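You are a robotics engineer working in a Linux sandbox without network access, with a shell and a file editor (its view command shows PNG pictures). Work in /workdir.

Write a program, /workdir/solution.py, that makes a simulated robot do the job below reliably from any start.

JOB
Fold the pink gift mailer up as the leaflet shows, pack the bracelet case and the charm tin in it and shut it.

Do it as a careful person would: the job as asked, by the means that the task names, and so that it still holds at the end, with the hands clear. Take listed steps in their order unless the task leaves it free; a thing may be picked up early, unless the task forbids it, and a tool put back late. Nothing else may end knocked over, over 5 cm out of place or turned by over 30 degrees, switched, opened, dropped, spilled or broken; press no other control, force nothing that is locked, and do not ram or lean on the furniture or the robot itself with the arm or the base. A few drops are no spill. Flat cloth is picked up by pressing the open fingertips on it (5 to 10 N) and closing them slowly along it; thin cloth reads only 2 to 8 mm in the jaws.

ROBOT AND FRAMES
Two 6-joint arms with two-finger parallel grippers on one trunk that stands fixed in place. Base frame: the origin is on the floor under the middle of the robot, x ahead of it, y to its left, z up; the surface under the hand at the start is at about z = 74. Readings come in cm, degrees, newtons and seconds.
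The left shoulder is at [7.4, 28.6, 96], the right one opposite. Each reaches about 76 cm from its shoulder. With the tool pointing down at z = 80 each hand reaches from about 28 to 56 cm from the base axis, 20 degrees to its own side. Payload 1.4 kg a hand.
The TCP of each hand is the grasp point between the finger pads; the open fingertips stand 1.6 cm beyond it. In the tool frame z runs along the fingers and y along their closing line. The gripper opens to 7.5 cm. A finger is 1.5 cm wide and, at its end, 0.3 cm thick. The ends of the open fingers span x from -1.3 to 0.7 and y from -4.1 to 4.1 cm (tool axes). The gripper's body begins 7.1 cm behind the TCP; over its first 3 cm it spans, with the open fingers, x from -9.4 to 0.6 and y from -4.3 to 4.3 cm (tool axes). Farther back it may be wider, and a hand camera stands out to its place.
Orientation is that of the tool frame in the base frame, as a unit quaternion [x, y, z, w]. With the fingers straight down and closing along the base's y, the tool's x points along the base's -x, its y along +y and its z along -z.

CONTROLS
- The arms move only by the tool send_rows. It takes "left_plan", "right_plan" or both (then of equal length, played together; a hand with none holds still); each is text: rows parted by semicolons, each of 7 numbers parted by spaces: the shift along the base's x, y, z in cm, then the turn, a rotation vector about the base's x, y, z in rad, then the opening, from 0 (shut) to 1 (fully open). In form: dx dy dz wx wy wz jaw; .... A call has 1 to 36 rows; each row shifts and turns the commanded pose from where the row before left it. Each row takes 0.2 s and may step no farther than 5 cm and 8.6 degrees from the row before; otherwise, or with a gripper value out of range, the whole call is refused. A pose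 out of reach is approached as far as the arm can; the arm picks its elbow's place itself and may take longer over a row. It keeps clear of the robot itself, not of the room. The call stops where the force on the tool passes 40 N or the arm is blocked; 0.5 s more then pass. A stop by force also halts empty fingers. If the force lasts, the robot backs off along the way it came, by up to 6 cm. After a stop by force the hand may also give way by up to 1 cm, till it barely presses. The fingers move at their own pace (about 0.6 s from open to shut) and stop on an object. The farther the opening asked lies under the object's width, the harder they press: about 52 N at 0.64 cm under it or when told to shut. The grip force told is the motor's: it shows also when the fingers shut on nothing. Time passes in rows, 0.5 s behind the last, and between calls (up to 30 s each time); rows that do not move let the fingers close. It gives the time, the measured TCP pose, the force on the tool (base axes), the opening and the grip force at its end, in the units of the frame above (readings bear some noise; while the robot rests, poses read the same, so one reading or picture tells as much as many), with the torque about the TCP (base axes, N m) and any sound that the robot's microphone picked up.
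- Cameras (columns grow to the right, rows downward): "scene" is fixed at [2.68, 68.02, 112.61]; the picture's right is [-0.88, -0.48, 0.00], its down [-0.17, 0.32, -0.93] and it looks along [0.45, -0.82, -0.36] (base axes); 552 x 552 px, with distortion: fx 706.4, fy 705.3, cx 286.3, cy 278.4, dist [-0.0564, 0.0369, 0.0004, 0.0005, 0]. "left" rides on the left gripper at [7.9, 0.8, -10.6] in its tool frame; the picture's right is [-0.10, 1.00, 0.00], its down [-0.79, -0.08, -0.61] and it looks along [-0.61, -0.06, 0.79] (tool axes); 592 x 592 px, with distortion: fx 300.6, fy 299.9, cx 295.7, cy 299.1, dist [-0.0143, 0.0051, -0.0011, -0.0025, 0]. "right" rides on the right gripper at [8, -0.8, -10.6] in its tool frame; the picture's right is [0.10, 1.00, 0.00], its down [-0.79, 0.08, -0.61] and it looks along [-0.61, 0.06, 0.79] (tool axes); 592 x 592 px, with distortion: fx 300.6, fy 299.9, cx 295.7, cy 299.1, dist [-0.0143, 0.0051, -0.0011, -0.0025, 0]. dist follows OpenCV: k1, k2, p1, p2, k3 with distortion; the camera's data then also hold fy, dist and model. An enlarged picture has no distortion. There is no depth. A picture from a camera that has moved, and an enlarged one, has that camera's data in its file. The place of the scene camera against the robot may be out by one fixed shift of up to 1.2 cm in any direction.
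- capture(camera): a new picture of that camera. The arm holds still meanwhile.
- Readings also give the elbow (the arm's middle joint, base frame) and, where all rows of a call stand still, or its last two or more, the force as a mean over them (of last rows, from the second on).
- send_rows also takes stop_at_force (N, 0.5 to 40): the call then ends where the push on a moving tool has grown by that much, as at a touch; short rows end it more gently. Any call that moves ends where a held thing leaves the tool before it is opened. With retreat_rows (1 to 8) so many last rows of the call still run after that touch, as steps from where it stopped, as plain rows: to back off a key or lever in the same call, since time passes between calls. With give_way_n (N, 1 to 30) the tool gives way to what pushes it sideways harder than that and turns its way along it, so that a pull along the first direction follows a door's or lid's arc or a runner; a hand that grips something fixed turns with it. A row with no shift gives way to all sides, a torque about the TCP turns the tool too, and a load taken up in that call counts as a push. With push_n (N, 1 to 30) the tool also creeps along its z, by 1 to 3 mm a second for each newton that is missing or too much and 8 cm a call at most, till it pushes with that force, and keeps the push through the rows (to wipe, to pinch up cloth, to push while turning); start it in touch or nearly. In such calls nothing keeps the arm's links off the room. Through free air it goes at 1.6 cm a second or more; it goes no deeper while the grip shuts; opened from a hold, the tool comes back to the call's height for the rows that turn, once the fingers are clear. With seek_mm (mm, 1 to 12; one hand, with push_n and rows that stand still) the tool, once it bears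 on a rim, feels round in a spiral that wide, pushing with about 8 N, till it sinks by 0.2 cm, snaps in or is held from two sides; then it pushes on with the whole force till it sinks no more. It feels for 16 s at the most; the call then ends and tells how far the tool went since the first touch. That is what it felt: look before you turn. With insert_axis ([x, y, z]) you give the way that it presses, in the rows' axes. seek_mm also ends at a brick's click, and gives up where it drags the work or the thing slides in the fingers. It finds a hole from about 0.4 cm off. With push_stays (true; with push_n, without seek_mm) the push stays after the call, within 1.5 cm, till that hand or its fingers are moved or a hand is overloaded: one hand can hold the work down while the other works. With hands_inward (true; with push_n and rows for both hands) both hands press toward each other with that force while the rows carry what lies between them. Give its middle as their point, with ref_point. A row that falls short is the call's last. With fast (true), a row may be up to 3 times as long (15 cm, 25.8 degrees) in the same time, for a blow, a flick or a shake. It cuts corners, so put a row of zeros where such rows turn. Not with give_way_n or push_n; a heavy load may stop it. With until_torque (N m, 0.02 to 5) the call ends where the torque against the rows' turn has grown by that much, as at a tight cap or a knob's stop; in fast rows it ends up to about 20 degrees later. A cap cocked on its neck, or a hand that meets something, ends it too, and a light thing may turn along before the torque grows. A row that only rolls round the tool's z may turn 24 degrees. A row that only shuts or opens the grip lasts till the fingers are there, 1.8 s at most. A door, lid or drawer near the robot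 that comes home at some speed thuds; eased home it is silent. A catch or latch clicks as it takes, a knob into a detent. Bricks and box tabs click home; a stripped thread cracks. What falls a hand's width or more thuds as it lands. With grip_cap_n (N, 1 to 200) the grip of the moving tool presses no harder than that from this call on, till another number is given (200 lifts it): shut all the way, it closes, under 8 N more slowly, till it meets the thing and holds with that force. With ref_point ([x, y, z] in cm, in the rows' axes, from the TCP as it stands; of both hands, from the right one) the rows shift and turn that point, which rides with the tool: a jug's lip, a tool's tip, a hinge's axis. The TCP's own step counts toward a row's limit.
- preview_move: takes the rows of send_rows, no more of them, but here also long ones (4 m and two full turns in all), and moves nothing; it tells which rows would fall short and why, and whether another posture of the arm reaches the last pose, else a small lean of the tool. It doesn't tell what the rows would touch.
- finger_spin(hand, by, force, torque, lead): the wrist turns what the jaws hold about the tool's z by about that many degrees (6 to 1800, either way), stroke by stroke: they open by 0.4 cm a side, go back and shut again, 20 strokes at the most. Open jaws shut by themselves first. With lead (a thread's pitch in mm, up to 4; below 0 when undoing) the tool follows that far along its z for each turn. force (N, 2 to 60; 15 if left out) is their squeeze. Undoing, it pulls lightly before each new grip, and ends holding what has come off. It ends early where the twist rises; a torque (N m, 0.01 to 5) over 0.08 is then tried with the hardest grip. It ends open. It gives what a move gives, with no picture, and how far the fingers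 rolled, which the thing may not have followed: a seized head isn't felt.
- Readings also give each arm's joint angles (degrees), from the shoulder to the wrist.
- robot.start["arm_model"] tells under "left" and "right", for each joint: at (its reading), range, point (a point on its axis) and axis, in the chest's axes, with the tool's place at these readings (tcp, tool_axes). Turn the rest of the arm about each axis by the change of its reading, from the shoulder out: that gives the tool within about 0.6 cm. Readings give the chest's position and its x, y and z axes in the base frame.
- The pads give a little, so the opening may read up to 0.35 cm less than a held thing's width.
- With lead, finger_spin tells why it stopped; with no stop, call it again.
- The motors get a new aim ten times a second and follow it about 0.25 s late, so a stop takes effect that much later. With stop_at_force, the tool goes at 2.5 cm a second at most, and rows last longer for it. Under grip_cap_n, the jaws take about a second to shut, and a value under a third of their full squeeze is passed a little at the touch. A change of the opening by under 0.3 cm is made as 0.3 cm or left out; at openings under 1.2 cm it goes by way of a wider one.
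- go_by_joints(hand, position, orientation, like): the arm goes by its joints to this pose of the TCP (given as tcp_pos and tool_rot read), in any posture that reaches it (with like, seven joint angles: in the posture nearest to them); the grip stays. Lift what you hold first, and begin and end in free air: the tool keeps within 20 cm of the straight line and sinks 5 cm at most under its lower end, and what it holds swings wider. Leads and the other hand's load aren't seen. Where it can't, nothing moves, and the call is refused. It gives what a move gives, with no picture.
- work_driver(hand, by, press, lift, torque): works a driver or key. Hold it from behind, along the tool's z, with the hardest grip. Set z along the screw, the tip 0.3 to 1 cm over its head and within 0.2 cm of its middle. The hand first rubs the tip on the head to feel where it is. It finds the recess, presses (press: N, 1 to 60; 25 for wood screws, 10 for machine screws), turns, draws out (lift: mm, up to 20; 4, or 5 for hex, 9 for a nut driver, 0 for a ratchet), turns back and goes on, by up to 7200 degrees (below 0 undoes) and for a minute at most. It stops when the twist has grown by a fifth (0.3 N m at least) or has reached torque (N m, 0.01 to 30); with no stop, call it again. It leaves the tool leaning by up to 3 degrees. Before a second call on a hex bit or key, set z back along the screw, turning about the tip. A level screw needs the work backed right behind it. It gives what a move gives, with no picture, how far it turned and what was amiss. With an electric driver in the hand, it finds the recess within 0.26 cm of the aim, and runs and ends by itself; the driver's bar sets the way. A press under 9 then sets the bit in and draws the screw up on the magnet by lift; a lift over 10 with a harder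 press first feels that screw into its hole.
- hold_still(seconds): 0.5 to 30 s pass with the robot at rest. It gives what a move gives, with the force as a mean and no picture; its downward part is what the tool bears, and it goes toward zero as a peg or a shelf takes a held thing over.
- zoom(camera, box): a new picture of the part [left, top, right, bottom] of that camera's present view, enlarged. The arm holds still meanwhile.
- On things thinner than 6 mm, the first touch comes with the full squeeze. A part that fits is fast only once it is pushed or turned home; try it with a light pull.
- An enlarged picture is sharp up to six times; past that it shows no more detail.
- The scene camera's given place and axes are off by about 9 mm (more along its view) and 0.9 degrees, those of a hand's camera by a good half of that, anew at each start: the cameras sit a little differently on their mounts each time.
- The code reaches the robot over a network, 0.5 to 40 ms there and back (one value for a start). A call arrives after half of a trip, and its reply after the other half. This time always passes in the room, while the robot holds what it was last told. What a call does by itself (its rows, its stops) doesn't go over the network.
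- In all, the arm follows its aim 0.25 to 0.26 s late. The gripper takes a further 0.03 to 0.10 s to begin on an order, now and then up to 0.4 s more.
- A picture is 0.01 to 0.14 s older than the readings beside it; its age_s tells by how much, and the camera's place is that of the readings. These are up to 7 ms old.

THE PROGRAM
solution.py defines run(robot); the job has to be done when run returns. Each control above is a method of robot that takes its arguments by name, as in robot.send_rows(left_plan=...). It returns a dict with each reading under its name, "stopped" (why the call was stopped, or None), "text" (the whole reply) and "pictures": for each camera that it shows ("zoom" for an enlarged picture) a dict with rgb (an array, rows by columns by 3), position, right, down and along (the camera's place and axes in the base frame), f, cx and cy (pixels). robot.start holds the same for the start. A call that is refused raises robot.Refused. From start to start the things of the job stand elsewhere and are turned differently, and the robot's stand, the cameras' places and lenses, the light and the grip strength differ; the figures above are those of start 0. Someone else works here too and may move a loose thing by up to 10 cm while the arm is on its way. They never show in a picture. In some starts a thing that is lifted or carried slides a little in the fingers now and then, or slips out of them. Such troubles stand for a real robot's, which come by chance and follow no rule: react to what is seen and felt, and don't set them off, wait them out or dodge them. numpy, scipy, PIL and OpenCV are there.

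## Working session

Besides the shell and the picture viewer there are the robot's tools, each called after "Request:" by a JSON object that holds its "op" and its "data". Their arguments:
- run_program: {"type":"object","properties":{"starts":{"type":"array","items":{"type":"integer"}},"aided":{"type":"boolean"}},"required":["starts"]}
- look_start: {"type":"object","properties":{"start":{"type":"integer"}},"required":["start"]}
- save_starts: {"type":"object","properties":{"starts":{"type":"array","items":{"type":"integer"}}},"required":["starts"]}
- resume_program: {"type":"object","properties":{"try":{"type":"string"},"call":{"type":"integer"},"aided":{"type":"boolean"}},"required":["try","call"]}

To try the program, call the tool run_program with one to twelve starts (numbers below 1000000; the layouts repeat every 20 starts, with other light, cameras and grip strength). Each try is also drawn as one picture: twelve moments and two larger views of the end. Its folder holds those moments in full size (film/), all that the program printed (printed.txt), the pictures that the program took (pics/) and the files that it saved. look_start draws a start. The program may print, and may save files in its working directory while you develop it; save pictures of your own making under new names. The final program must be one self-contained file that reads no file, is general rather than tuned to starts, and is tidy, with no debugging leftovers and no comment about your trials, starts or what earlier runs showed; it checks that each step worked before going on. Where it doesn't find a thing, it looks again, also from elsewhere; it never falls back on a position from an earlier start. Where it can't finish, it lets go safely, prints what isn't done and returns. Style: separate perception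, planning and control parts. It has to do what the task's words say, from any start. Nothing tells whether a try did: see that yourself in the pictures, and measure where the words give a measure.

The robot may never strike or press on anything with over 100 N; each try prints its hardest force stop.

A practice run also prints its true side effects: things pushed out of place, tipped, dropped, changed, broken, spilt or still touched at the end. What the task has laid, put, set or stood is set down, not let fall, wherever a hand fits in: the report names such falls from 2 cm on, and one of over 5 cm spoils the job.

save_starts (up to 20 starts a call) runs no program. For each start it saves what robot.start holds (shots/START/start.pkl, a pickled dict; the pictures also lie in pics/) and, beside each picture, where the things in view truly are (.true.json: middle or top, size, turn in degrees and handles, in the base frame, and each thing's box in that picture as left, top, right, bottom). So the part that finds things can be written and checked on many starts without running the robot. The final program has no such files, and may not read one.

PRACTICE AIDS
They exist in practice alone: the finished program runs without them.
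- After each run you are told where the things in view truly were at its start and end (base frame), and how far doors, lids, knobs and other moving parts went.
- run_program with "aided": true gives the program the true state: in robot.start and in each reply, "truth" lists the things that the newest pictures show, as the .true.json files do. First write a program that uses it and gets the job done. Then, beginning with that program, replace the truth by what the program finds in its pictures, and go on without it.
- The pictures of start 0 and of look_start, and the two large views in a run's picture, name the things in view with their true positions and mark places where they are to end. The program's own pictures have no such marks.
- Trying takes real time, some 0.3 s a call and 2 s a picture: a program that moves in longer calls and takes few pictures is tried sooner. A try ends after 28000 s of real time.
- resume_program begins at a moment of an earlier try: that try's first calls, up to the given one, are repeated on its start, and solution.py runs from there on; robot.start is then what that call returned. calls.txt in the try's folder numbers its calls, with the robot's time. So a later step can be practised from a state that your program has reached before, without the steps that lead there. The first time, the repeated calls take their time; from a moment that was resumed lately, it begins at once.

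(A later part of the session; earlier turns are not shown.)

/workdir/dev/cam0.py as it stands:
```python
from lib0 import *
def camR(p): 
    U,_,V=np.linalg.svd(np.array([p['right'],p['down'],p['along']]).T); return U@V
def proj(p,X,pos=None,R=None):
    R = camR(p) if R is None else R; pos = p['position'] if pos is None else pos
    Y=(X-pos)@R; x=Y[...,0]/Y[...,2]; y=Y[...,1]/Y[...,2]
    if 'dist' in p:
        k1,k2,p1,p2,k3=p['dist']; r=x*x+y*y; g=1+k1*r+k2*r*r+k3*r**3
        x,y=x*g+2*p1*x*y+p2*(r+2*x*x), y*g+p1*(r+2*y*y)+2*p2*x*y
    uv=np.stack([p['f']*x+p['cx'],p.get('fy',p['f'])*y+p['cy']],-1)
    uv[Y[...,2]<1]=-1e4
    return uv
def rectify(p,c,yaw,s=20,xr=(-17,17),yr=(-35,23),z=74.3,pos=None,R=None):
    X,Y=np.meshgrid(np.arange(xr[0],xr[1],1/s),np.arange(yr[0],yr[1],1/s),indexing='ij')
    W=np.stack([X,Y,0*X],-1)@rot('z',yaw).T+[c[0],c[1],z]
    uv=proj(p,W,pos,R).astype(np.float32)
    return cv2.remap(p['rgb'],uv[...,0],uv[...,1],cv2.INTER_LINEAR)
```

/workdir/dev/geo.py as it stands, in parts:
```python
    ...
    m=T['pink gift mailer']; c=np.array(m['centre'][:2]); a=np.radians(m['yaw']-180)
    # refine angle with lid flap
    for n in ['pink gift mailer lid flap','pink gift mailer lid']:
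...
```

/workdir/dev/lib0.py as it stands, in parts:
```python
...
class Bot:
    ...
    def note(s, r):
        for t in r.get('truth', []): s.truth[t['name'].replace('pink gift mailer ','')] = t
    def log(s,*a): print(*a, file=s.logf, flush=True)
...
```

View /tmp/a.png

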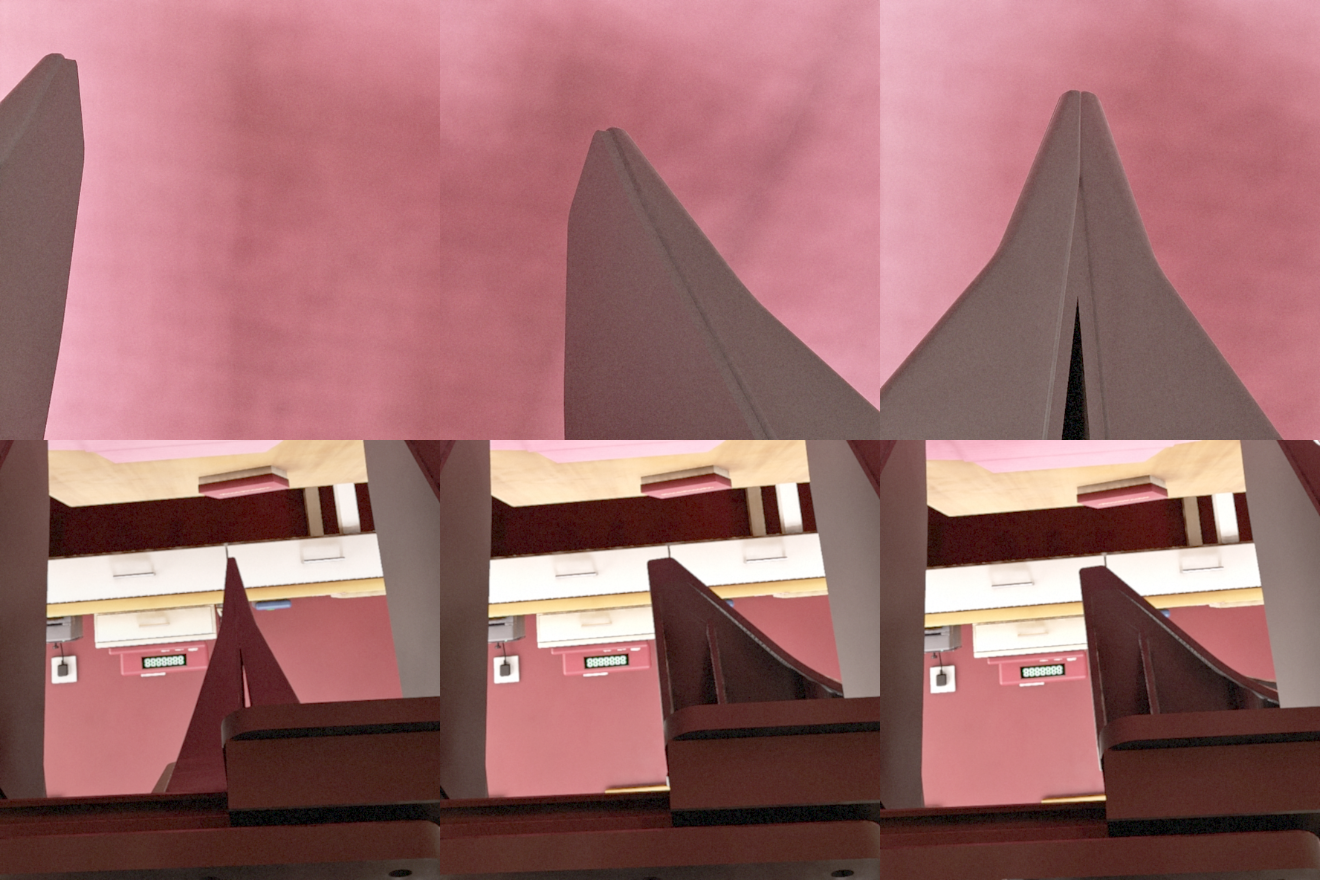

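```bash
cd /workdir/dev; cat > tips0.py <<'E'
from cam0 import *
from scipy.optimize import least_squares
def tipfeat(p,uv):
    s=p['f']/300; g=p['rgb'].max(2).astype(np.float32); k=4
    x0,y0=int(uv[0]-32*s),int(uv[1]-30*s); W=g[max(y0,0):int(uv[1]+45*s),max(x0,0):int(uv[0]+32*s)]
    W=cv2.resize(W,None,fx=k,fy=k,interpolation=cv2.INTER_CUBIC)
    lo,hi=np.percentile(W[-10*k:],15),np.percentile(W[:20*k],40)
    n,lab,st,_=cv2.connectedComponentsWithStats((W<(lo+hi)/2).astype(np.uint8))
    c=[i for i in range(1,n) if st[i,1]+st[i,3]==W.shape[0]]; i=max(c,key=lambda i:st[i,4])
    yy,xx=np.nonzero(lab==i); m=yy<yy.min()+5*k*s
    return (np.array([xx[m].mean(),yy[m].mean()])+0.5)/k-0.5+[max(x0,0),max(y0,0)],hi-lo
for h in('left','right'):
  O=[]
  for i in range(20):
    d=pickle.load(open(f'../shots/{i}/start.pkl','rb')); p=d['pictures'][h]; t=np.array(d[h+'_tcp_pos']); R=Ro.from_quat(d[h+'_tool_rot']).as_matrix()
    F=[tipfeat(p,proj(p,t+R@[0.15,sy*3.85,1.45])) for sy in(1,-1)]
    o=least_squares(lambda x:np.concatenate([proj(p,t+R@(x+[0,sy*3.85,0]))-f[0] for sy,f in zip((1,-1),F)]),[0,0,1.5])
    if np.abs(o.fun).max()<2.5 and min(f[1] for f in F)>60: O.append(o.x)
  O=np.array(O); print(h,len(O),np.median(O,0),O.mean(0),O.std(0)); print(O.T)
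D=pickle.load(open('../runs/006_start14/data.pkl','rb'))
for p,sy in zip(D['pics'][:3],(-3.85,3.85,0)):
    t=np.array(p['read']['right_tcp_pos']); R=Ro.from_quat(p['read']['right_tool_rot']).as_matrix()
    g=p['rgb'].max(2); yy,xx=np.nonzero(cv2.medianBlur(g,5)<110); m=yy<yy.min()+5*p['f']/300
    for nm,mm in (('all',m),('l',m&(xx<xx[m].mean())),('r',m&(xx>xx[m].mean()))):
        u=np.array([xx[mm].mean(),yy[mm].mean()]); ray=R.T@camR(p)@[(u[0]-p['cx'])/p['f'],(u[1]-p['cy'])/p['f'],1]; o=R.T@(p['position']-t)
        print(sy,nm,o+ray*(2.6-o[2])/ray[2])
E
python3 tips0.py
```

```text
left 19 [ 0.59 -0.03  1.33] [0.67 0.03 1.31] [0.49 0.31 0.51]
[[ 0.44  1.25  1.54  0.81  0.85  0.28 -0.16  1.07  0.59  0.96  0.34  1.2   0.56  0.96  0.57  0.31  1.33 -0.39  0.3 ]
 [ 0.1  -0.27 -0.46  0.7  -0.    0.19 -0.31 -0.27 -0.25 -0.09  0.19  0.68 -0.03  0.09  0.54 -0.05 -0.11  0.03 -0.06]
 [ 1.82  1.32  0.76  2.04  1.05  1.37  1.69  0.09  1.6   1.16  1.06  1.33  1.59  0.7   1.57  1.43  0.7   2.36  1.32]]
right 18 [ 0.73 -0.16  1.15] [ 0.75 -0.13  1.24] [0.39 0.33 0.48]
[[ 0.56  1.03 -0.04  1.24  0.93  0.59  0.71  0.97  0.7   0.71  0.65  0.76  1.55  1.13 -0.03  0.86  0.32  0.82]
 [ 0.18 -0.34  0.41 -0.05 -0.43 -0.01 -0.61 -0.58 -0.54  0.16  0.24 -0.17 -0.24  0.54 -0.16 -0.11 -0.44 -0.18]
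 [ 1.95  0.48  2.24  1.06  1.48  0.92  1.15  1.2   1.14  1.14  1.31  0.61  0.52  1.33  2.06  1.09  1.67  0.98]]
-3.85 all [ 0.44 -4.65  2.6 ]
-3.85 l [ 0.43 -4.76  2.6 ]
-3.85 r [ 0.46 -4.54  2.6 ]
3.85 all [0.41 4.52 2.6 ]
3.85 l [0.41 4.4  2.6 ]
3.85 r [0.42 4.63 2.6 ]
0 all [ 0.47 -0.08  2.6 ]
0 l [ 0.46 -0.19  2.6 ]
0 r [0.48 0.03 2.6 ]
```

```bash
cd /workdir; mkdir -p src; cat > src/a_head.py <<'E'
"""Fold a roll-end gift mailer with two arms, pack two things in it and shut it.

Parts: geometry (mailer and arm models), perception (one estimate of the arms'
errors and the mailer's state, fed by pictures), control (moves in true
coordinates) and planning (the folding steps).  Units: cm and degrees.
"""
import cv2
import numpy as np
from scipy.ndimage import map_coordinates
from scipy.spatial.transform import Rotation

HANDS = ("left", "right")
TABLE = 74.0
EX, EY, EZ = np.eye(3)


class Trouble(Exception):
    """A step cannot be carried out or did not work."""

E
cat > src/b_geometry.py <<'E'

# =============================================================================
# Geometry
# =============================================================================

def vec(*values):
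    return np.array(values, float)


def unit(v):
    return v / (np.linalg.norm(v, axis=-1, keepdims=True) + 1e-12)


def turn(axis, degrees):
    """Rotation matrix about a unit axis."""
    return cv2.Rodrigues(np.asarray(axis, float) * np.radians(degrees))[0]


def turn_vector(rotation):
    """Rotation vector of a matrix, in radians."""
    return Rotation.from_matrix(rotation).as_rotvec()


def sin(degrees):
    return np.sin(np.radians(degrees))


def cos(degrees):
    return np.cos(np.radians(degrees))


def wrap(degrees, period=360.0):
    return (degrees + period / 2) % period - period / 2


def frame(rotation=None, position=(0, 0, 0)):
    out = np.eye(4)
    if rotation is not None:
        out[:3, :3] = rotation
    out[:3, 3] = position
    return out


def small_frame(shift, degrees, about=np.zeros(3)):
    """A shift and a turn (rotation vector in degrees) about a point."""
    rotation = turn(degrees, 1.0)
    return frame(rotation, about + shift - rotation @ about)


def invert(pose):
    return frame(pose[:3, :3].T, -pose[:3, :3].T @ pose[:3, 3])


def carry(pose, points):
    return np.asarray(points, float) @ pose[:3, :3].T + pose[:3, 3]


def square_up(matrix):
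    u, _, vt = np.linalg.svd(matrix)
    return u @ vt


# ---- The mailer --------------------------------------------------------------
# Mailer axes: origin in the middle of the floor panel's thickness, x toward the
# far side wall, y toward the front wall, z up.  Outlines are those of the flat blank.

CARD = 0.3
SIDE_X, END_Y, WALL, EAR_Y = 8.65, 7.65, 5.72, 7.33
ROLL_Y, INNER_Y, INNER_END = 13.35, 14.02, 19.49
LID_Y, FLAP_Y, FLAP_END, WING_X = -13.37, -27.67, -32.45, 8.2


def both_halves(half):
    return half + [(-x, y) for x, y in reversed(half)]


class Panel:
    def __init__(self, parent, pivot, axis, outline, holes=()):
        self.parent = parent
        self.pivot = vec(*pivot, 0)
        self.axis = np.asarray(axis, float)
        points = np.array(outline, np.float32)
        self.outline = points if cv2.contourArea(points, True) > 0 else points[::-1].copy()
        self.holes = [np.array(h, np.float32) for h in holes]


def make_panels():
    slot = [(3.05, 6.73), (3.05, 7.16), (6.65, 7.16), (6.65, 6.73)]
    panels = {
        "floor": Panel(None, (0, 0), EX, both_halves([(SIDE_X, -END_Y), (SIDE_X, END_Y)]),
                       [slot, [(-x, y) for x, y in reversed(slot)]]),
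        "front": Panel("floor", (0, END_Y), EX, both_halves([(8.75, END_Y), (8.75, ROLL_Y)])),
        "roll": Panel("front", (0, ROLL_Y), EX, both_halves([(8.45, ROLL_Y), (8.45, INNER_Y)])),
        "inner": Panel("roll", (0, INNER_Y), EX, both_halves(
            [(8.45, INNER_Y), (8.2, INNER_END), (6.55, INNER_END), (6.45, 19.79),
             (3.15, 19.79), (3.05, INNER_END)])),
        "back": Panel("floor", (0, -END_Y), -EX, both_halves([(SIDE_X, LID_Y), (SIDE_X, -END_Y)])),
        "lid": Panel("back", (0, LID_Y), -EX, both_halves([(WING_X, FLAP_Y), (WING_X, LID_Y)])),
        "flap": Panel("lid", (0, FLAP_Y), -EX, both_halves([(6.57, FLAP_END), (7.68, FLAP_Y)])),
    }
    ear = [(8.97, EAR_Y), (14.2, EAR_Y), (14.2, 11.3), (13.1, 13.25), (8.97, 13.25)]
    wing = [(WING_X, -26.93), (13.1, -24.97), (13.1, -19.25), (12.2, -17.45), (11.2, -15.95),
            (10.2, -14.8), (9.2, -14.12), (WING_X, -13.9)]
    for name, s in (("far", 1), ("near", -1)):
        side = [(SIDE_X, -EAR_Y), (14.38, -EAR_Y), (14.38, EAR_Y), (SIDE_X, EAR_Y)]
        panels[name + " side"] = Panel("floor", (s * SIDE_X, 0), -s * EY, [(s * x, y) for x, y in side])
        for end, e in (("front", 1), ("back", -1)):
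            panels[f"{name} {end} ear"] = Panel(name + " side", (0, e * EAR_Y), e * EX,
                                                [(s * x, e * y) for x, y in ear])
        panels[name + " wing"] = Panel("lid", (s * WING_X, 0), -s * EY, [(s * x, y) for x, y in wing])
    return panels


PANELS = make_panels()
HINGES = [name for name in PANELS if name != "floor"]
SIDES = {1: "far", -1: "near"}


def hinge_chain(name):
    """The hinges between the floor and a panel."""
    return [] if name == "floor" else hinge_chain(PANELS[name].parent) + [name]


def panel_frames(floor, angles):
    """For each panel, the pose that takes flat-blank points to their folded place."""
    frames = {"floor": floor}
    for name in HINGES:
        panel = PANELS[name]
        frames[name] = frames[panel.parent] @ small_frame(0.0, panel.axis * angles[name], panel.pivot)
    return frames


# ---- The arms ----------------------------------------------------------------

JOINTS = [0, 1, 3, 4, 5, 6]
FINGERS_DOWN = np.diag([-1.0, 1.0, -1.0])
TIP = vec(0.15, 0, 1.6)


class Arm:
    """Kinematics of one arm as its motors read it."""

    def __init__(self, model, chest):
        self.rest = np.array(model["at"], float)[JOINTS]
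        self.limits = np.array(model["range"], float)[JOINTS]
        self.points = np.array(model["point"], float)[JOINTS] + chest
        self.axes = unit(np.array(model["axis"], float)[JOINTS])
        self.tool = frame(square_up(np.array(model["tool_axes"]).T), np.array(model["tcp"]) + chest)

    def chain(self, joints):
        """The tool's pose, and a point on and the direction of each joint's axis."""
        pose, points, axes = np.eye(4), [], []
        for point, axis, change in zip(self.points, self.axes, joints - self.rest):
            points.append(carry(pose, point))
            axes.append(pose[:3, :3] @ axis)
            pose = pose @ small_frame(0.0, axis * change, point)
        return pose @ self.tool, np.array(points), np.array(axes)

    def solve(self, goal, seed, margin=1.5):
        """Joint angles for a tool pose, and by how much they miss it."""
        joints = np.array(seed, float)
        for _ in range(40):
            pose, points, axes = self.chain(joints)
            miss = np.r_[goal[:3, 3] - pose[:3, 3], 15 * turn_vector(goal[:3, :3] @ pose[:3, :3].T)]
            if np.linalg.norm(miss) < 0.01:
                break
            jacobian = np.vstack([np.cross(axes, pose[:3, 3] - points).T, 15 * axes.T])
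            step = np.degrees(jacobian.T @ np.linalg.solve(jacobian @ jacobian.T + 0.5 * np.eye(6), miss))
            step *= min(1.0, 25 / np.abs(step).max())
            moved = np.clip(joints + step, self.limits[:, 0] + margin, self.limits[:, 1] - margin)
            if np.abs(moved - joints).max() < 0.002:
                break
            joints = moved
        return joints, np.linalg.norm(miss)

    def gravity(self, joints):
        """Rough torque of the links' weight on each joint, N m."""
        pose, points, axes = self.chain(joints)
        centres = [(points[1] + points[2]) / 2, (points[2] + points[3]) / 2, points[4],
                   0.7 * points[5] + 0.3 * pose[:3, 3]]
        torque = np.zeros(6)
        for centre, mass, last in zip(centres, (1.5, 1.0, 0.7, 0.9), (2, 3, 4, 6)):
            torque[:last] += (np.cross(centre - points[:last], -0.0981 * mass * EZ) * axes[:last]).sum(1)
        return torque

E
cat > src/c_perception.py <<'E'

# =============================================================================
# Perception
# =============================================================================

class Picture:
    """A camera picture with its lens and the pose that the readings give it."""

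    def __init__(self, data, camera, joints=None, tool=None):
        self.rgb = data["rgb"]
        self.camera, self.joints, self.tool = camera, joints, tool
        self.focal = vec(data["f"], data.get("fy", data["f"]))
        self.centre = vec(data["cx"], data["cy"])
        self.dist = np.array(data.get("dist", np.zeros(5)), float)
        self.pose = frame(square_up(np.array([data["right"], data["down"], data["along"]]).T),
                          data["position"])
        self.size = vec(self.rgb.shape[1], self.rgb.shape[0])

    def project(self, pose, points):
        local = carry(invert(pose), points)
        flat = local[..., :2] / np.maximum(local[..., 2:], 0.5)
        x, y = np.clip(flat[..., 0], -2, 2), np.clip(flat[..., 1], -2, 2)
        k1, k2, p1, p2, k3 = self.dist
        r = x * x + y * y
        gain = 1 + r * (k1 + r * (k2 + r * k3))
        bent = np.stack([x * gain + 2 * p1 * x * y + p2 * (r + 2 * x * x),
                         y * gain + p1 * (r + 2 * y * y) + 2 * p2 * x * y], -1)
        return np.where(local[..., 2:] > 0.5, bent * self.focal + self.centre, -1e4)

    def rays(self, pose, pixels):
        lens = np.array([[self.focal[0], 0, self.centre[0]], [0, self.focal[1], self.centre[1]], [0, 0, 1]])
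        flat = cv2.undistortPoints(np.array(pixels, float).reshape(-1, 1, 2), lens, self.dist)[:, 0]
        return np.c_[flat, np.ones(len(flat))] @ pose[:3, :3].T

    def on_plane(self, pose, pixels, height):
        rays = self.rays(pose, pixels)
        return pose[:3, 3] + rays * ((height - pose[2, 3]) / np.minimum(rays[:, 2:], -1e-3))

    def inside(self, pixels, border=0):
        return ((pixels >= border) & (pixels <= self.size - 1 - border)).all(-1)


def sample(image, pixels):
    return map_coordinates(image, [pixels[..., 1], pixels[..., 0]], order=1, mode="nearest")


def pinkness(rgb):
    rgb = rgb.astype(np.float32)
    return rgb[..., 0] + rgb[..., 2] - 2 * rgb[..., 1]


FINGER_MARK = vec(0.6, 0.1, 1.37)


def find_fingertip(picture, near):
    """The pixel of the dark fingertip that reaches up to about this pixel."""
    scale = picture.focal[0] / 300
    corner = np.maximum(near - scale * vec(36, 32), 0).astype(int)
    end = (near + scale * vec(36, 48)).astype(int)
    grey = picture.rgb[corner[1]:end[1], corner[0]:end[0]].max(2).astype(np.float32)
    grey = cv2.GaussianBlur(grey, (0, 0), 0.4 * scale)
    dark, light = np.percentile(grey[-int(10 * scale):], 15), np.percentile(grey[:int(14 * scale)], 30)
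    count, labels, stats, _ = cv2.connectedComponentsWithStats((grey < (dark + light) / 2).astype(np.uint8))
    rooted = [i for i in range(1, count) if stats[i, 1] + stats[i, 3] == len(grey) and stats[i, 1] > 0]
    if not rooted or light - dark < 35:
        return None
    rows, columns = np.nonzero(labels == max(rooted, key=lambda i: stats[i, 4]))
    top = rows < rows.min() + 5 * scale
    if np.ptp(columns[top]) > 14 * scale:
        return None
    return corner + vec(columns[top].mean(), rows[top].mean())


def edge_samples(spacing=0.4):
    """Points along the cut edges of each panel, with their outward normals."""
    names, points, normals = [], [], []
    for name, panel in PANELS.items():
        others = [p.outline for n, p in PANELS.items() if n != name]
        for ring in [panel.outline] + panel.holes:
            for a, b in zip(ring, np.roll(ring, -1, 0)):
                length = np.linalg.norm(b - a)
                along = (b - a) / length
                normal = vec(along[1], -along[0])
                for s in np.arange(0.3, length - 0.25, spacing):
                    point = a + along * s
                    beyond = tuple(float(v) for v in point + 0.06 * normal)
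                    if all(cv2.pointPolygonTest(o, beyond, False) < 0 for o in others):
                        names.append(name)
                        points.append(vec(*point, 0))
                        normals.append(vec(*normal, 0))
    return np.array(names), np.array(points), np.array(normals)


EDGE_PANEL, EDGE_POINT, EDGE_NORMAL = edge_samples()
FINGER_HULL = np.array([(0.75, -0.1, 1.7), (-0.5, -0.1, 1.7), (0.75, 0.4, 1.7), (-0.5, 0.4, 1.7),
                        (0.8, 3.4, -7.1), (0.8, -0.1, -7.1), (-9.4, 3.4, -7.1), (-9.4, -0.1, -7.1)])


class Estimate:
    """Gaussian belief over the arms' errors, the mailer's pose and its hinge angles."""

    ARM_SPREAD = np.r_[[0.5, 0.7, 1.0, 2.5, 2.5, 2.5],      # joint offsets
                       [0.0, 0.04, 0.06, 0.35, 0.35, 0.3],   # sag per N m
                       [0.9, 0.9, 0.5, 0.6, 0.6, 0.5],       # place of the shoulder
                       [0.45, 0.45, 0.45, 0.4, 0.4, 0.4]]    # place of the camera
    ARM_MEAN = np.r_[np.zeros(6), [0.0, 0.04, 0.03, 0.6, 0.8, 0.3], np.zeros(12)]
    ARM = {"left": slice(0, 24), "right": slice(24, 48)}
    SCENE, POSE, ANGLES, JITTER = slice(48, 54), slice(54, 60), slice(60, 73), slice(73, 79)

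    def __init__(self, arms):
        self.arms = arms
        self.mean = np.r_[self.ARM_MEAN, self.ARM_MEAN, np.zeros(6),
                          [0, 0, TABLE + CARD / 2, 0, 0, 0], np.zeros(13 + 6)]
        spread = np.r_[self.ARM_SPREAD, self.ARM_SPREAD, [1.0, 1.0, 1.0, 0.8, 0.8, 0.8],
                       [5, 5, 0.001, 0.01, 0.01, 10], np.full(13, 0.1), np.ones(6)]
        self.cov = np.diag(spread ** 2 + 1e-8)

    # ---- what the belief says

    @property
    def floor(self):
        x, y, z, roll, pitch, yaw = self.mean[self.POSE]
        return frame(turn(vec(roll, pitch, 0), 1.0) @ turn(EZ, yaw), (x, y, z))

    @property
    def angles(self):
        return dict(zip(HINGES, self.mean[self.ANGLES]))

    def frames(self):
        return panel_frames(self.floor, self.angles)

    def index(self, hinge):
        return self.ANGLES.start + HINGES.index(hinge)

    def spread(self, hinge):
        return np.sqrt(self.cov[self.index(hinge), self.index(hinge)])

    def arm_errors(self, hand, joints, errors=None):
        """The joints' offsets and the shoulder's displacement at these joint angles."""
        errors = self.mean[self.ARM[hand]] if errors is None else errors
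        arm = self.arms[hand]
        return (errors[:6] + errors[6:12] * arm.gravity(joints),
                small_frame(errors[12:15], errors[15:18], arm.points[0]))

    def correction(self, hand, joints, errors=None):
        """Takes a pose that rides on the hand from where it is read to where it is."""
        offsets, shoulder = self.arm_errors(hand, joints, errors)
        arm = self.arms[hand]
        return shoulder @ arm.chain(joints + offsets)[0] @ invert(arm.chain(joints)[0])

    def camera(self, picture, state=None):
        state = self.mean if state is None else state
        if picture.camera == "scene":
            return picture.pose @ small_frame(state[self.SCENE][:3], state[self.SCENE][3:])
        errors, jitter = state[self.ARM[picture.camera]], state[self.JITTER]
        return (self.correction(picture.camera, picture.joints, errors) @ picture.tool
                @ small_frame(jitter[:3], jitter[3:], vec(-4.3, 0, -12))
                @ self.mounted(picture, errors))

    @staticmethod
    def mounted(picture, errors):
        """The camera's pose in its tool's frame."""
        return invert(picture.tool) @ picture.pose @ small_frame(errors[18:21], errors[21:24])

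    # ---- changing it

    def reset(self, index, value, spread):
        self.mean[index] = value
        self.cov[index, :] = self.cov[:, index] = 0
        self.cov[index, index] = spread ** 2

    def expect(self, hinge, angle, spread):
        self.reset(self.index(hinge), angle, spread)

    def loosen(self, shift, yaw):
        """The mailer may have slid by about this much."""
        for offset, spread in ((0, shift), (1, shift), (5, yaw)):
            self.cov[self.POSE.start + offset, self.POSE.start + offset] += spread ** 2

    def see_fingertips(self, picture, opening):
        """Ties the camera's mount to the fingertips that it shows."""
        part = self.ARM[picture.camera]
        marks = np.array([FINGER_MARK * (1, s, 1) + (0, s * opening / 2, 0) for s in (1, -1)])
        found = [find_fingertip(picture, p) for p in picture.project(self.mounted(picture, self.mean[part]), marks)]
        if any(f is None for f in found):
            return False

        def pixels(state):
            return picture.project(self.mounted(picture, state[part]), marks).ravel()

        state = self.mean.copy()
        for _ in range(4):
            slope = np.array([(pixels(state + 1e-3 * e) - pixels(state)) / 1e-3 for e in np.eye(len(state))]).T
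            miss = np.ravel(found) - pixels(state) + slope @ (state - self.mean)
            variance = slope @ self.cov @ slope.T + np.eye(4) * (0.4 * picture.focal[0] / 300) ** 2
            gain = self.cov @ slope.T @ np.linalg.inv(variance)
            state = self.mean + gain @ miss
        if miss @ np.linalg.solve(variance, miss) > 25:
            return False
        self.mean, self.cov = state, self.cov - gain @ slope @ self.cov
        return True

    def camera_slopes(self, picture):
        """How the camera shifts and turns (base axes, cm and rad) with each number of the state."""
        base = self.camera(picture)
        slopes = np.zeros((6, len(self.mean)))
        parts = [self.SCENE] if picture.camera == "scene" else [self.ARM[picture.camera], self.JITTER]
        for i in np.r_[tuple(parts)]:
            state = self.mean.copy()
            state[i] += 1e-3
            moved = self.camera(picture, state)
            slopes[:, i] = np.r_[moved[:3, 3] - base[:3, 3], turn_vector(moved[:3, :3] @ base[:3, :3].T)] / 1e-3
        return slopes

    def edge_slopes(self, picture, camera, camera_slopes, frames, names, points, normals):
        """How far each edge point moves along its picture normal with each number of the state."""
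        pixels = picture.project(camera, points)
        pull = np.stack([((picture.project(camera, points + 1e-3 * e) - pixels) * normals).sum(1) / 1e-3
                         for e in np.eye(3)], 1)
        slopes = -np.c_[pull, np.cross(points - camera[:3, 3], pull)] @ camera_slopes
        slopes[:, self.POSE] = np.c_[pull, np.radians(np.cross(points - frames["floor"][:3, 3], pull))]
        for hinge in HINGES:
            rides = np.isin(names, [n for n in HINGES if hinge in hinge_chain(n)])
            pivot, axis = carry(frames[hinge], PANELS[hinge].pivot), frames[hinge][:3, :3] @ PANELS[hinge].axis
            slopes[rides, self.index(hinge)] = np.radians(np.cross(points[rides] - pivot, pull[rides]) @ axis)
        return slopes

    def see_flat(self, picture, opening):
        for i, spread in zip(np.r_[self.JITTER], [0.04] * 3 + [0.15] * 3):
            self.reset(i, 0.0, spread)
        prior, information = self.mean.copy(), np.linalg.inv(self.cov)
        image = cv2.GaussianBlur(pinkness(picture.rgb), (0, 0), 0.7)
        mask = np.zeros(image.shape, np.uint8)
        mount = self.mounted(picture, self.mean[self.ARM[picture.camera]])
        for s in (1, -1):
            hull = picture.project(mount, FINGER_HULL * (1, s, 1) + (0, s * opening / 2, 0))
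            cv2.fillConvexPoly(mask, cv2.convexHull(hull.astype(np.int32)), 1)
        mask[420:] = 1
        mask = cv2.dilate(mask, np.ones((9, 9))).astype(np.float32)
        camera_slopes = self.camera_slopes(picture)
        cov = self.cov
        outer = np.array([n != "floor" and not (8.5 < abs(p[0]) < 9.1 and abs(p[1]) < 13.4)
                          for n, p in zip(EDGE_PANEL, EDGE_POINT)])
        for reach in (40, 40, 30, 20, 12, 8, 5, 4, 3, 3):
            camera, frames = self.camera(picture), self.frames()
            points = carry(frames["floor"], EDGE_POINT + EZ * CARD / 2)
            out = EDGE_NORMAL @ frames["floor"][:3, :3].T
            pixels = picture.project(camera, points)
            along = unit(picture.project(camera, points + 0.05 * np.cross(EZ, out)) - pixels)
            normals = along[:, ::-1] * (1, -1)
            normals *= np.sign(((picture.project(camera, points + 0.05 * out) - pixels) * normals).sum(1))[:, None]
            steps = np.arange(-reach - 1, reach + 1.1, 0.5)
            profile = sample(image, pixels[:, None] + steps[None, :, None] * normals[:, None])
            drop = profile[:, :-2] - profile[:, 2:]
            best = np.clip(drop.argmax(1), 1, drop.shape[1] - 2)
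            a, b, c = (drop[np.arange(len(best)), best + k] for k in (-1, 0, 1))
            offset = steps[best + 1] + 0.5 * np.clip(0.5 * (a - c) / (a - 2 * b + c - 1e-6), -1, 1)
            good = (picture.inside(pixels, 4) & (b > 12) & (np.abs(offset) < reach) & (sample(mask, pixels) < 0.5)
                    & (sample(mask, pixels + offset[:, None] * normals) < 0.5) & (outer | (reach < 4)))
            slopes = self.edge_slopes(picture, camera, camera_slopes, frames, EDGE_PANEL, points, normals)
            start, scale = self.mean.copy(), max(reach / 4, 0.6)
            for _ in range(4):
                miss = offset - slopes @ (self.mean - start)
                weight = 0.2 * good / (scale ** 2 + miss ** 2)
                cov = np.linalg.inv(information + slopes.T @ (slopes * weight[:, None]))
                self.mean = self.mean + cov @ (slopes.T @ (weight * miss) - information @ (self.mean - prior))
        self.cov = cov
        return int((good & (np.abs(miss) < 1.2)).sum()), int(good.sum())

E
cat > src/d_control.py <<'E'

# =============================================================================
# Control
# =============================================================================

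JAW = 7.5


def blend(a, b, share, ref):
    """A pose between two poses, such that the tool point ref moves in a straight line."""
    rotation = cv2.Rodrigues(share * turn_vector(b[:3, :3] @ a[:3, :3].T))[0] @ a[:3, :3]
    point = (1 - share) * carry(a, ref) + share * carry(b, ref)
    return frame(rotation, point - rotation @ ref)


class Control:
    """Moves the hands to true poses, by way of the estimate of the arms' errors."""

    def __init__(self, robot):
        self.robot = robot
        self.reading = robot.start
        chest = np.array(robot.start["chest position"], float)
        self.arms = {h: Arm(robot.start["arm_model"][h], chest) for h in HANDS}
        self.estimate = Estimate(self.arms)
        self.sent = {h: self.read_pose(h) for h in HANDS}
        self.aimed = {h: self.joints(h) for h in HANDS}
        self.jaw = {h: min(1.0, round(self.opening(h) / JAW, 2)) for h in HANDS}

    def read_pose(self, hand):
        return frame(Rotation.from_quat(self.reading[hand + "_tool_rot"]).as_matrix(),
                     self.reading[hand + "_tcp_pos"])

    def joints(self, hand):
        return np.array(self.reading[hand + "_joint angles"], float)[JOINTS]

    def opening(self, hand):
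        return self.reading[hand + "_grip_width"]

    def force(self, hand):
        return np.array(self.reading.get(hand + "_mean force", self.reading[hand + "_force"]), float)

    def pose(self, hand):
        """Where the tool truly is."""
        return self.estimate.correction(hand, self.joints(hand)) @ self.read_pose(hand)

    def aim(self, hand):
        """Where the tool is told to be."""
        return self.estimate.correction(hand, self.aimed[hand]) @ self.sent[hand]

    def joints_for(self, hand, pose, seed):
        """The joint readings at which the tool truly has this pose, and the miss."""
        for _ in range(3):
            offsets, shoulder = self.estimate.arm_errors(hand, seed)
            goal = invert(shoulder) @ pose
            true, _ = self.arms[hand].solve(goal, seed + offsets, margin=-8)
            seed, change = true - offsets, np.abs(true - offsets - seed).max()
            if change < 4:
                break
        limits = self.arms[hand].limits
        joints = np.clip(seed, limits[:, 0] + 1.5, limits[:, 1] - 1.5)
        reached = self.arms[hand].chain(joints + offsets)[0]
        miss = np.r_[goal[:3, 3] - reached[:3, 3], 15 * turn_vector(goal[:3, :3] @ reached[:3, :3].T)]
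        return joints, np.linalg.norm(miss)

    def rows(self, hand, poses, step, ref=TIP):
        """Joint readings, row by row, along straight lines through true poses."""
        out, last, joints = [], self.aim(hand), self.aimed[hand]
        for pose in poses:
            way = np.linalg.norm(carry(pose, ref) - carry(last, ref))
            angle = np.degrees(np.linalg.norm(turn_vector(pose[:3, :3] @ last[:3, :3].T)))
            count = int(np.ceil(max(way / step, angle / min(7.5, 2 + 3 * step), 1e-6)))
            for k in range(1, count + 1):
                joints, miss = self.joints_for(hand, blend(last, pose, k / count, ref), joints)
                if miss > 0.3:
                    raise Trouble(f"the {hand} hand cannot reach along its path")
                out.append(joints)
            last = pose
        return out

    def play(self, paths, **options):
        """Sends rows of joint readings for one or both hands; tells why they stopped, if they did."""
        length = max(len(path) for path in paths.values())
        for first in range(0, length, 36):
            plans = {}
            for hand, path in paths.items():
                text = []
                for k in range(first, min(first + 36, length)):
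                    self.aimed[hand] = path[min(k, len(path) - 1)]
                    pose, last = self.arms[hand].chain(self.aimed[hand])[0], self.sent[hand]
                    row = [*(pose[:3, 3] - last[:3, 3]), *turn_vector(pose[:3, :3] @ last[:3, :3].T), self.jaw[hand]]
                    text.append(" ".join(f"{v:.5f}" for v in row))
                    self.sent[hand] = pose
                plans[hand + "_plan"] = "; ".join(text)
            self.reading = self.robot.send_rows(**plans, **options)
            fault = self.reading["stopped"] or next((k for k in self.reading if "out of reach" in k), None)
            if fault:
                for hand in paths:
                    self.sent[hand], self.aimed[hand] = self.read_pose(hand), self.joints(hand)
                return fault
        return None

    def move(self, hand, *poses, step=3.0, jaw=None, rest=0, ref=TIP, **options):
        path = self.rows(hand, poses, step, ref)
        if jaw is not None:
            self.jaw[hand] = jaw
        return self.play({hand: path + path[-1:] * rest}, **options)

    def swing(self, **poses):
        """Takes hands through free air by their joints."""
        paths = {}
        for hand, pose in poses.items():
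            start = self.aimed[hand]
            goal, miss = self.joints_for(hand, pose, start)
            if miss > 0.3:
                raise Trouble(f"the {hand} hand cannot reach its place")
            count = int(np.ceil(max((np.abs(goal - start) / (3, 3, 4, 5, 5, 5)).max(), 1)))
            paths[hand] = [start + (goal - start) * k / count for k in range(1, count + 1)]
        return self.play(paths)

    def grip(self, hand, jaw, rows=5, **options):
        self.jaw[hand] = jaw
        return self.play({hand: [self.aimed[hand]] * rows}, **options)

    def picture(self, camera, box=None):
        if box is None:
            data = self.robot.capture(camera=camera)["pictures"][camera]
        else:
            data = self.robot.zoom(camera=camera, box=[int(v) for v in box])["pictures"]["zoom"]
        if camera == "scene":
            return Picture(data, camera)
        return Picture(data, camera, self.joints(camera), self.read_pose(camera))

E
cat > dev/harness.py <<'E'
import sys, glob, pickle, os, time, traceback
import numpy as np
np.set_printoptions(precision=2, suppress=True, linewidth=200)
for f in sorted(glob.glob('/workdir/src/*.py')): exec(compile(open(f).read(), f, 'exec'), globals())
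TN={'left side':'far side','right side':'near side','left front ear':'far front ear','right front ear':'near front ear','left back ear':'far back ear','right back ear':'near back ear','front wall':'front','wall top':'roll','inner wall':'inner','back wall':'back','lid':'lid','lid flap':'flap','left lid wing':'far wing','right lid wing':'near wing'}
SH={'far side':'fS','near side':'nS','far front ear':'fFE','near front ear':'nFE','far back ear':'fBE','near back ear':'nBE','front':'F','roll':'R','inner':'I','back':'B','lid':'L','flap':'Fl','far wing':'fW','near wing':'nW'}
LOG=None
def log(*a):
    global LOG
    if LOG is None: LOG=open('log.txt','w')
    print(*a,file=LOG,flush=True)
class Spy:
    """Wraps the robot: counts calls, keeps the truth, logs sounds."""
    def __init__(s,r): s.r=r; s.start=r.start; s.Refused=r.Refused; s.n=0; s.T={}; s.fresh=set(); s.note(r.start); s.t=0
    def note(s,o):
        s.fresh=set()
        for t in o.get('truth',[]):
            n=t['name'].replace('pink gift mailer ',''); n=TN.get(n,n); s.T[n]=t; s.fresh.add(n)
        s.t=o.get('t',getattr(s,'t',0))
    def __getattr__(s,k):
        f=getattr(s.r,k)
        def g(**kw):
            o=f(**kw); s.n+=1; s.note(o)
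            if o.get('stopped'): log('  STOP',s.n,o['stopped'])
            for l in o['text'].split('\n'):
                if any(w in l for w in ('sound','short','heard','click','reach','thud')): log('  TEXT',s.n,l[:260])
            return o
        return g
    def ang(s): return {h:s.T[h]['now'] for h in HINGES if h in s.T}
    def box(s):
        m=s.T['pink gift mailer']; return np.array(m['centre']),(m['yaw']%360)-180
    def line(s):
        if 'pink gift mailer' not in s.T: return ''
        c,y=s.box(); return 'box %.1f %.1f %.1f y%.0f t%.0f | '%(*c,y,s.T['pink gift mailer']['tilt'])+' '.join('%s=%.0f%s'%(SH[h],a,'' if h in s.fresh else '?') for h,a in s.ang().items() if abs(a)>0.6)
def show(c,tag,*hands):
    out=''
    for h in hands:
        B=invert(c.estimate.floor); p=carry(B@c.pose(h),TIP); a=carry(B@c.aim(h),TIP); out+=' %s tip%s lag%s F%s'%(h[0],p,p-a,(B[:3,:3]@c.force(h)).round(0))
    log('#%d %s'%(c.robot.n,tag),out,c.robot.line())
def checkpoint(obj,c,name):
    """Saves the program's state at the present call, for resume_program."""
    r=c.robot; c.robot=None
    try: pickle.dump(dict(obj=obj,n=r.n,T=r.T),open(f'ck_{name}.pkl','wb'))
    finally: c.robot=r
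    log('CHECKPOINT',name,'call',r.n)
def restore(robot,path):
    d=pickle.load(open(path,'rb')); r=Spy(robot); r.n=d['n']; r.T={**d['T'],**r.T}; return d['obj'],r
def tool(at,heading,lean=0,toward=0,ref=TIP):
    R=turn(vec(-sin(toward),cos(toward),0),lean)@turn(EZ,heading)@FINGERS_DOWN
    return frame(R,np.asarray(at,float)-R@ref)
def calibrate(c):
    e=c.estimate; cen,yaw=c.robot.box()
    e.reset(54,cen[0],0.05); e.reset(55,cen[1],0.05); e.reset(59,yaw,0.3)
    park={h:tool((26,s*38,92),-s*20) for h,s in (('left',1),('right',-1))}
    c.swing(**park)
    for h,s in (('left',1),('right',-1)):
        for k,(at,hd,ln,tw) in enumerate([((4,s*8,12),-s*30,0,0),((-2,s*0,8),-s*95,25,s*90),((8,s*4,6),-s*30,-10,0),((-4,-s*2,6),-s*80,20,180),((2,s*10,6),s*20,15,s*120),((0,s*6,8),-s*90,-15,s*90)]):
            c.move(h,frame(None,e.floor[:3,3])@tool(at,hd,ln,tw),rest=2)
            if k==0: log('tips',e.see_fingertips(c.picture(h,(170,190,430,450)),c.opening(h)))
            log(h,e.see_flat(c.picture(h),c.opening(h)))
        log(e.mean[e.ARM[h]])
        c.move(h,tool(c.pose(h)[:3,3]+(0,0,6),-s*60),park[h],jaw=0.0)
E
cat > dev/last.sh <<'E'
#!/bin/bash
cd /workdir; d=$(ls -d runs/* | sort -t/ -k2 -n | tail -1); echo $d; tail -${1:-60} $d/log.txt; tail -8 $d/printed.txt | cut -c1-300
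E
chmod +x dev/last.sh
cat > solution.py <<'E'
import sys; sys.path.insert(0,'/workdir/dev')
from harness import *
def run(robot):
    c=Control(Spy(robot)); e=c.estimate
    calibrate(c); checkpoint(c,c,'cal')
    B=e.floor
    for h,s in (('left',1),('right',-1)):
        for at,hd,ln,tw in [((0,s*3),-s*40,0,0),((0,s*3),-s*90,30,s*90),((-10,s*3),-s*90,30,180)]:
            c.move(h,B@tool((*at,3),hd,ln,tw)); c.move(h,B@tool((*at,1),hd,ln,tw),step=1,rest=2); show(c,'above',h)
            for z in (0.4,0,-0.4,-0.8,-1.4):
                c.move(h,B@tool((*at,z),hd,ln,tw),rest=3); show(c,'z%.1f'%z,h)
            c.move(h,B@tool((*at,4),hd,ln,tw))
        c.move(h,B@tool((0,s*10,12),-s*60),tool((26,s*38,92),-s*20))
E
```

```text
(no output)
```

Request:
{"op": "run_program", "data": {"starts": [14], "aided": true}}

```text
start 14: the program crashed; ended at 7 s after 4 calls; force stops 0; side effects: none; picture: runs/007_start14/film.png
truly, at the start (base frame, cm): pink gift mailer middle [38.2, 3.9, 74.1], turned 177.0 degrees; bracelet case middle [41.8, -40.7, 74.9], turned 24.0 degrees; pink gift mailer inside top [38.2, 3.7, 74.3], turned 177.0 degrees; charm tin middle [38.3, 33.7, 74.8], turned -66.0 degrees; pink gift mailer wall top middle [38.8, 17.6, 74.1], turned to -0.0 degrees (shut 90.0, open 0.0); pink gift mailer front wall middle [38.7, 14.4, 74.1], turned to -0.0 degrees (shut 90.0, open 0.0); pink gift mailer inner wall middle [38.9, 20.7, 74.1], turned to -0.0 degrees (shut 90.0, open 0.0); pink gift mailer right front ear middle [27.2, 14.6, 74.1], turned to -0.0 degrees (shut 90.0, open 0.0); pink gift mailer left front ear middle [50.1, 13.6, 74.1], turned to -0.0 degrees (shut 90.0, open 0.0); pink gift mailer right lid wing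 middle [26.8, -16.5, 74.1], turned to 0.0 degrees (shut 90.0, open 0.0); pink gift mailer right side middle [26.7, 4.4, 74.1], turned to -0.0 degrees (shut 90.0, open 0.0); pink gift mailer lid middle [37.2, -16.6, 74.1], turned to 0.0 degrees (shut 90.0, open 0.0); pink gift mailer right back ear middle [26.2, -5.9, 74.1], turned to 0.0 degrees (shut 90.0, open 0.0); pink gift mailer back wall middle [37.7, -6.7, 74.1], turned to -0.0 degrees (shut 90.0, open 0.0); pink gift mailer lid flap middle [36.8, -26.2, 74.1], turned to 0.0 degrees (shut 90.0, open 0.0); pink gift mailer left side middle [49.7, 3.3, 74.1], turned to -0.0 degrees (shut 90.0, open 0.0)
truly, at the end (base frame, cm): pink gift mailer middle [38.2, 3.9, 74.1], turned 177.0 degrees; bracelet case middle [41.8, -40.7, 74.9], turned 24.0 degrees; pink gift mailer inside top [38.2, 3.7, 74.3], turned 177.0 degrees; charm tin middle [38.3, 33.7, 74.8], turned -66.0 degrees; pink gift mailer front wall middle [38.7, 14.4, 74.1], turned to -0.0 degrees (shut 90.0, open 0.0); pink gift mailer wall top middle [38.8, 17.6, 74.1], turned to -0.0 degrees (shut 90.0, open 0.0); pink gift mailer left front ear middle [50.1, 13.6, 74.1], turned to -0.0 degrees (shut 90.0, open 0.0); pink gift mailer inner wall middle [38.9, 20.7, 74.1], turned to -0.0 degrees (shut 90.0, open 0.0); pink gift mailer left side middle [49.7, 3.3, 74.1], turned to -0.0 degrees (shut 90.0, open 0.0); pink gift mailer right front ear middle [27.2, 14.6, 74.1], turned to -0.0 degrees (shut 90.0, open 0.0); pink gift mailer right side middle [26.7, 4.4, 74.1], turned to -0.0 degrees (shut 90.0, open 0.0); pink gift mailer back wall middle [37.7, -6.7, 74.1], turned to -0.0 degrees (shut 90.0, open 0.0); pink gift mailer left back ear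 middle [49.2, -6.9, 74.1], turned to 0.0 degrees (shut 90.0, open 0.0); pink gift mailer lid flap middle [36.8, -26.2, 74.1], turned to 0.0 degrees (shut 90.0, open 0.0); pink gift mailer right back ear middle [26.2, -5.9, 74.1], turned to 0.0 degrees (shut 90.0, open 0.0); pink gift mailer right lid wing middle [26.8, -16.5, 74.1], turned to 0.0 degrees (shut 90.0, open 0.0)
truly, parts that move: pink gift mailer wall top turns from 90 (shut) to 0 (open) degrees: -0 at the start, -0 to -0 on the way, -0 at the end; pink gift mailer front wall turns from 90 (shut) to 0 (open) degrees: -0 at the start, -0 to -0 on the way, -0 at the end; pink gift mailer inner wall turns from 90 (shut) to 0 (open) degrees: -0 at the start, -0 to -0 on the way, -0 at the end; pink gift mailer right front ear turns from 90 (shut) to 0 (open) degrees: -0 at the start, -0 to -0 on the way, -0 at the end; pink gift mailer left front ear turns from 90 (shut) to 0 (open) degrees: -0 at the start, -0 to -0 on the way, -0 at the end; pink gift mailer right lid wing turns from 90 (shut) to 0 (open) degrees: 0 at the start, 0 to 0 on the way, 0 at the end; pink gift mailer right side turns from 90 (shut) to 0 (open) degrees: -0 at the start, -0 to -0 on the way, -0 at the end; pink gift mailer lid turns from 90 (shut) to 0 (open) degrees: 0 at the start, 0 to 0 on the way, 0 at the end
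Traceback (most recent call last):
  File "solution.py", line 5, in run
    calibrate(c); checkpoint(c,c,'cal')
    ~~~~~~~~~^^^
  File "/workdir/dev/harness.py", line 60, in calibrate
    log(h,e.see_flat(c.picture(h),c.opening(h)))
          ~~~~~~~~~~^^^^^^^^^^^^^^^^^^^^^^^^^^^
  File "/workdir/src/c_perception.py", line 245, in see_flat
    camera, frames = self.camera(picture), self.frames()
                                           ~~~~~~~~~~~^^
  File "/workdir/src/c_perception.py", line 130, in frames
    return panel_frames(self.floor, self.angles)
  File "/workdir/src/b_geometry.py", line 129, in panel_frames
    frames[name] = frames[panel.parent] @ small_frame(0.0, panel.axis * angles[name], panel.pivot)
                                                                        ~~~~~~^^^^^^
KeyError: 'near wing'
```

```bash
/workdir/dev/last.sh
```

```text
runs/007_start14
tips True
    camera, frames = self.camera(picture), self.frames()
                                           ~~~~~~~~~~~^^
  File "/workdir/src/c_perception.py", line 130, in frames
    return panel_frames(self.floor, self.angles)
  File "/workdir/src/b_geometry.py", line 129, in panel_frames
    frames[name] = frames[panel.parent] @ small_frame(0.0, panel.axis * angles[name], panel.pivot)
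                                                                        ~~~~~~^^^^^^
KeyError: 'near wing'
```

```bash
cd /workdir; sed -i 's/slice(60, 73), slice(73, 79)/slice(60, 74), slice(74, 80)/; s/np.zeros(13 + 6)/np.zeros(14 + 6)/; s/np.full(13, 0.1)/np.full(14, 0.1)/' src/c_perception.py
cat > dev/mock.py <<'E'
"""Dry run of solution.py on a purely kinematic robot (blank pictures): catches crashes and reach faults."""
import sys,os,pickle,json,runpy
sys.path.insert(0,'/workdir/dev')
from harness import *
class Mock:
    class Refused(Exception): pass
    def __init__(s,i,ck=None):
        s.start=pickle.load(open(f'/workdir/shots/{i}/start.pkl','rb')); T={}
        for c in ['scene','left','right']:
            for t in json.load(open(f'/workdir/shots/{i}/pics/000_{c}.true.json'))['things']: T[t['name']]=t
        s.start['truth']=list(T.values()); s.cur={k:v for k,v in s.start.items() if k!='pictures'}
        s.arms={h:Arm(s.start['arm_model'][h],np.array(s.start['chest position'])) for h in HANDS}
        s.mount={h:invert(s.pose(h))@Picture(s.start['pictures'][h],h).pose for h in HANDS}
        if ck:
            o=pickle.load(open(ck,'rb'))['obj']; c=getattr(o,'control',o); s.cur={k:v for k,v in c.reading.items() if k not in('pictures','truth')}
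        s.cur['text']=''; s.cur['stopped']=None; s.P={h:s.pose(h) for h in HANDS}
    def pose(s,h): return frame(Rotation.from_quat(s.cur[h+'_tool_rot']).as_matrix(),s.cur[h+'_tcp_pos'])
    def send_rows(s,left_plan=None,right_plan=None,**kw):
        s.cur=dict(s.cur)
        for h,pl in (('left',left_plan),('right',right_plan)):
            if not pl: continue
            rows=np.array([[float(v) for v in r.split()] for r in pl.split(';')]); assert len(rows)<=36
            q=np.array(s.cur[h+'_joint angles'])[JOINTS]
            for r in rows:
                assert np.linalg.norm(r[:3])<=5 and np.degrees(np.linalg.norm(r[3:6]))<=8.6 and 0<=r[6]<=1,r
                s.P[h]=frame(cv2.Rodrigues(r[3:6])[0]@s.P[h][:3,:3],s.P[h][:3,3]+r[:3]); q,_=s.arms[h].solve(s.P[h],q,0)
            s.cur[h+'_tcp_pos']=s.P[h][:3,3].tolist(); s.cur[h+'_tool_rot']=Rotation.from_matrix(s.P[h][:3,:3]).as_quat().tolist()
            s.cur[h+'_joint angles']=np.insert(q,2,0).tolist(); s.cur[h+'_grip_width']=rows[-1,6]*7.5
        s.cur['t']+=0.2*len(rows)+0.5
        return s.cur
    def hold_still(s,seconds): return s.cur
    def capture(s,camera):
        p=dict(s.start['pictures'][camera]); p['rgb']=p['rgb']*0+100
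        if camera!='scene':
            T=s.P[camera]@s.mount[camera]; p.update(position=T[:3,3],right=T[:3,0],down=T[:3,1],along=T[:3,2])
        return dict(text='',stopped=None,pictures={camera:p,'zoom':p})
    def zoom(s,camera,box): return s.capture(camera)
if __name__=='__main__':
    os.makedirs('/tmp/mock',exist_ok=True); os.chdir('/tmp/mock')
    runpy.run_path('/workdir/solution.py')['run'](Mock(int(sys.argv[1]),sys.argv[2] if len(sys.argv)>2 else None)); print('mock ok')
E
python3 dev/mock.py 14 2>&1 | tail -5
```

```text
mock ok
```

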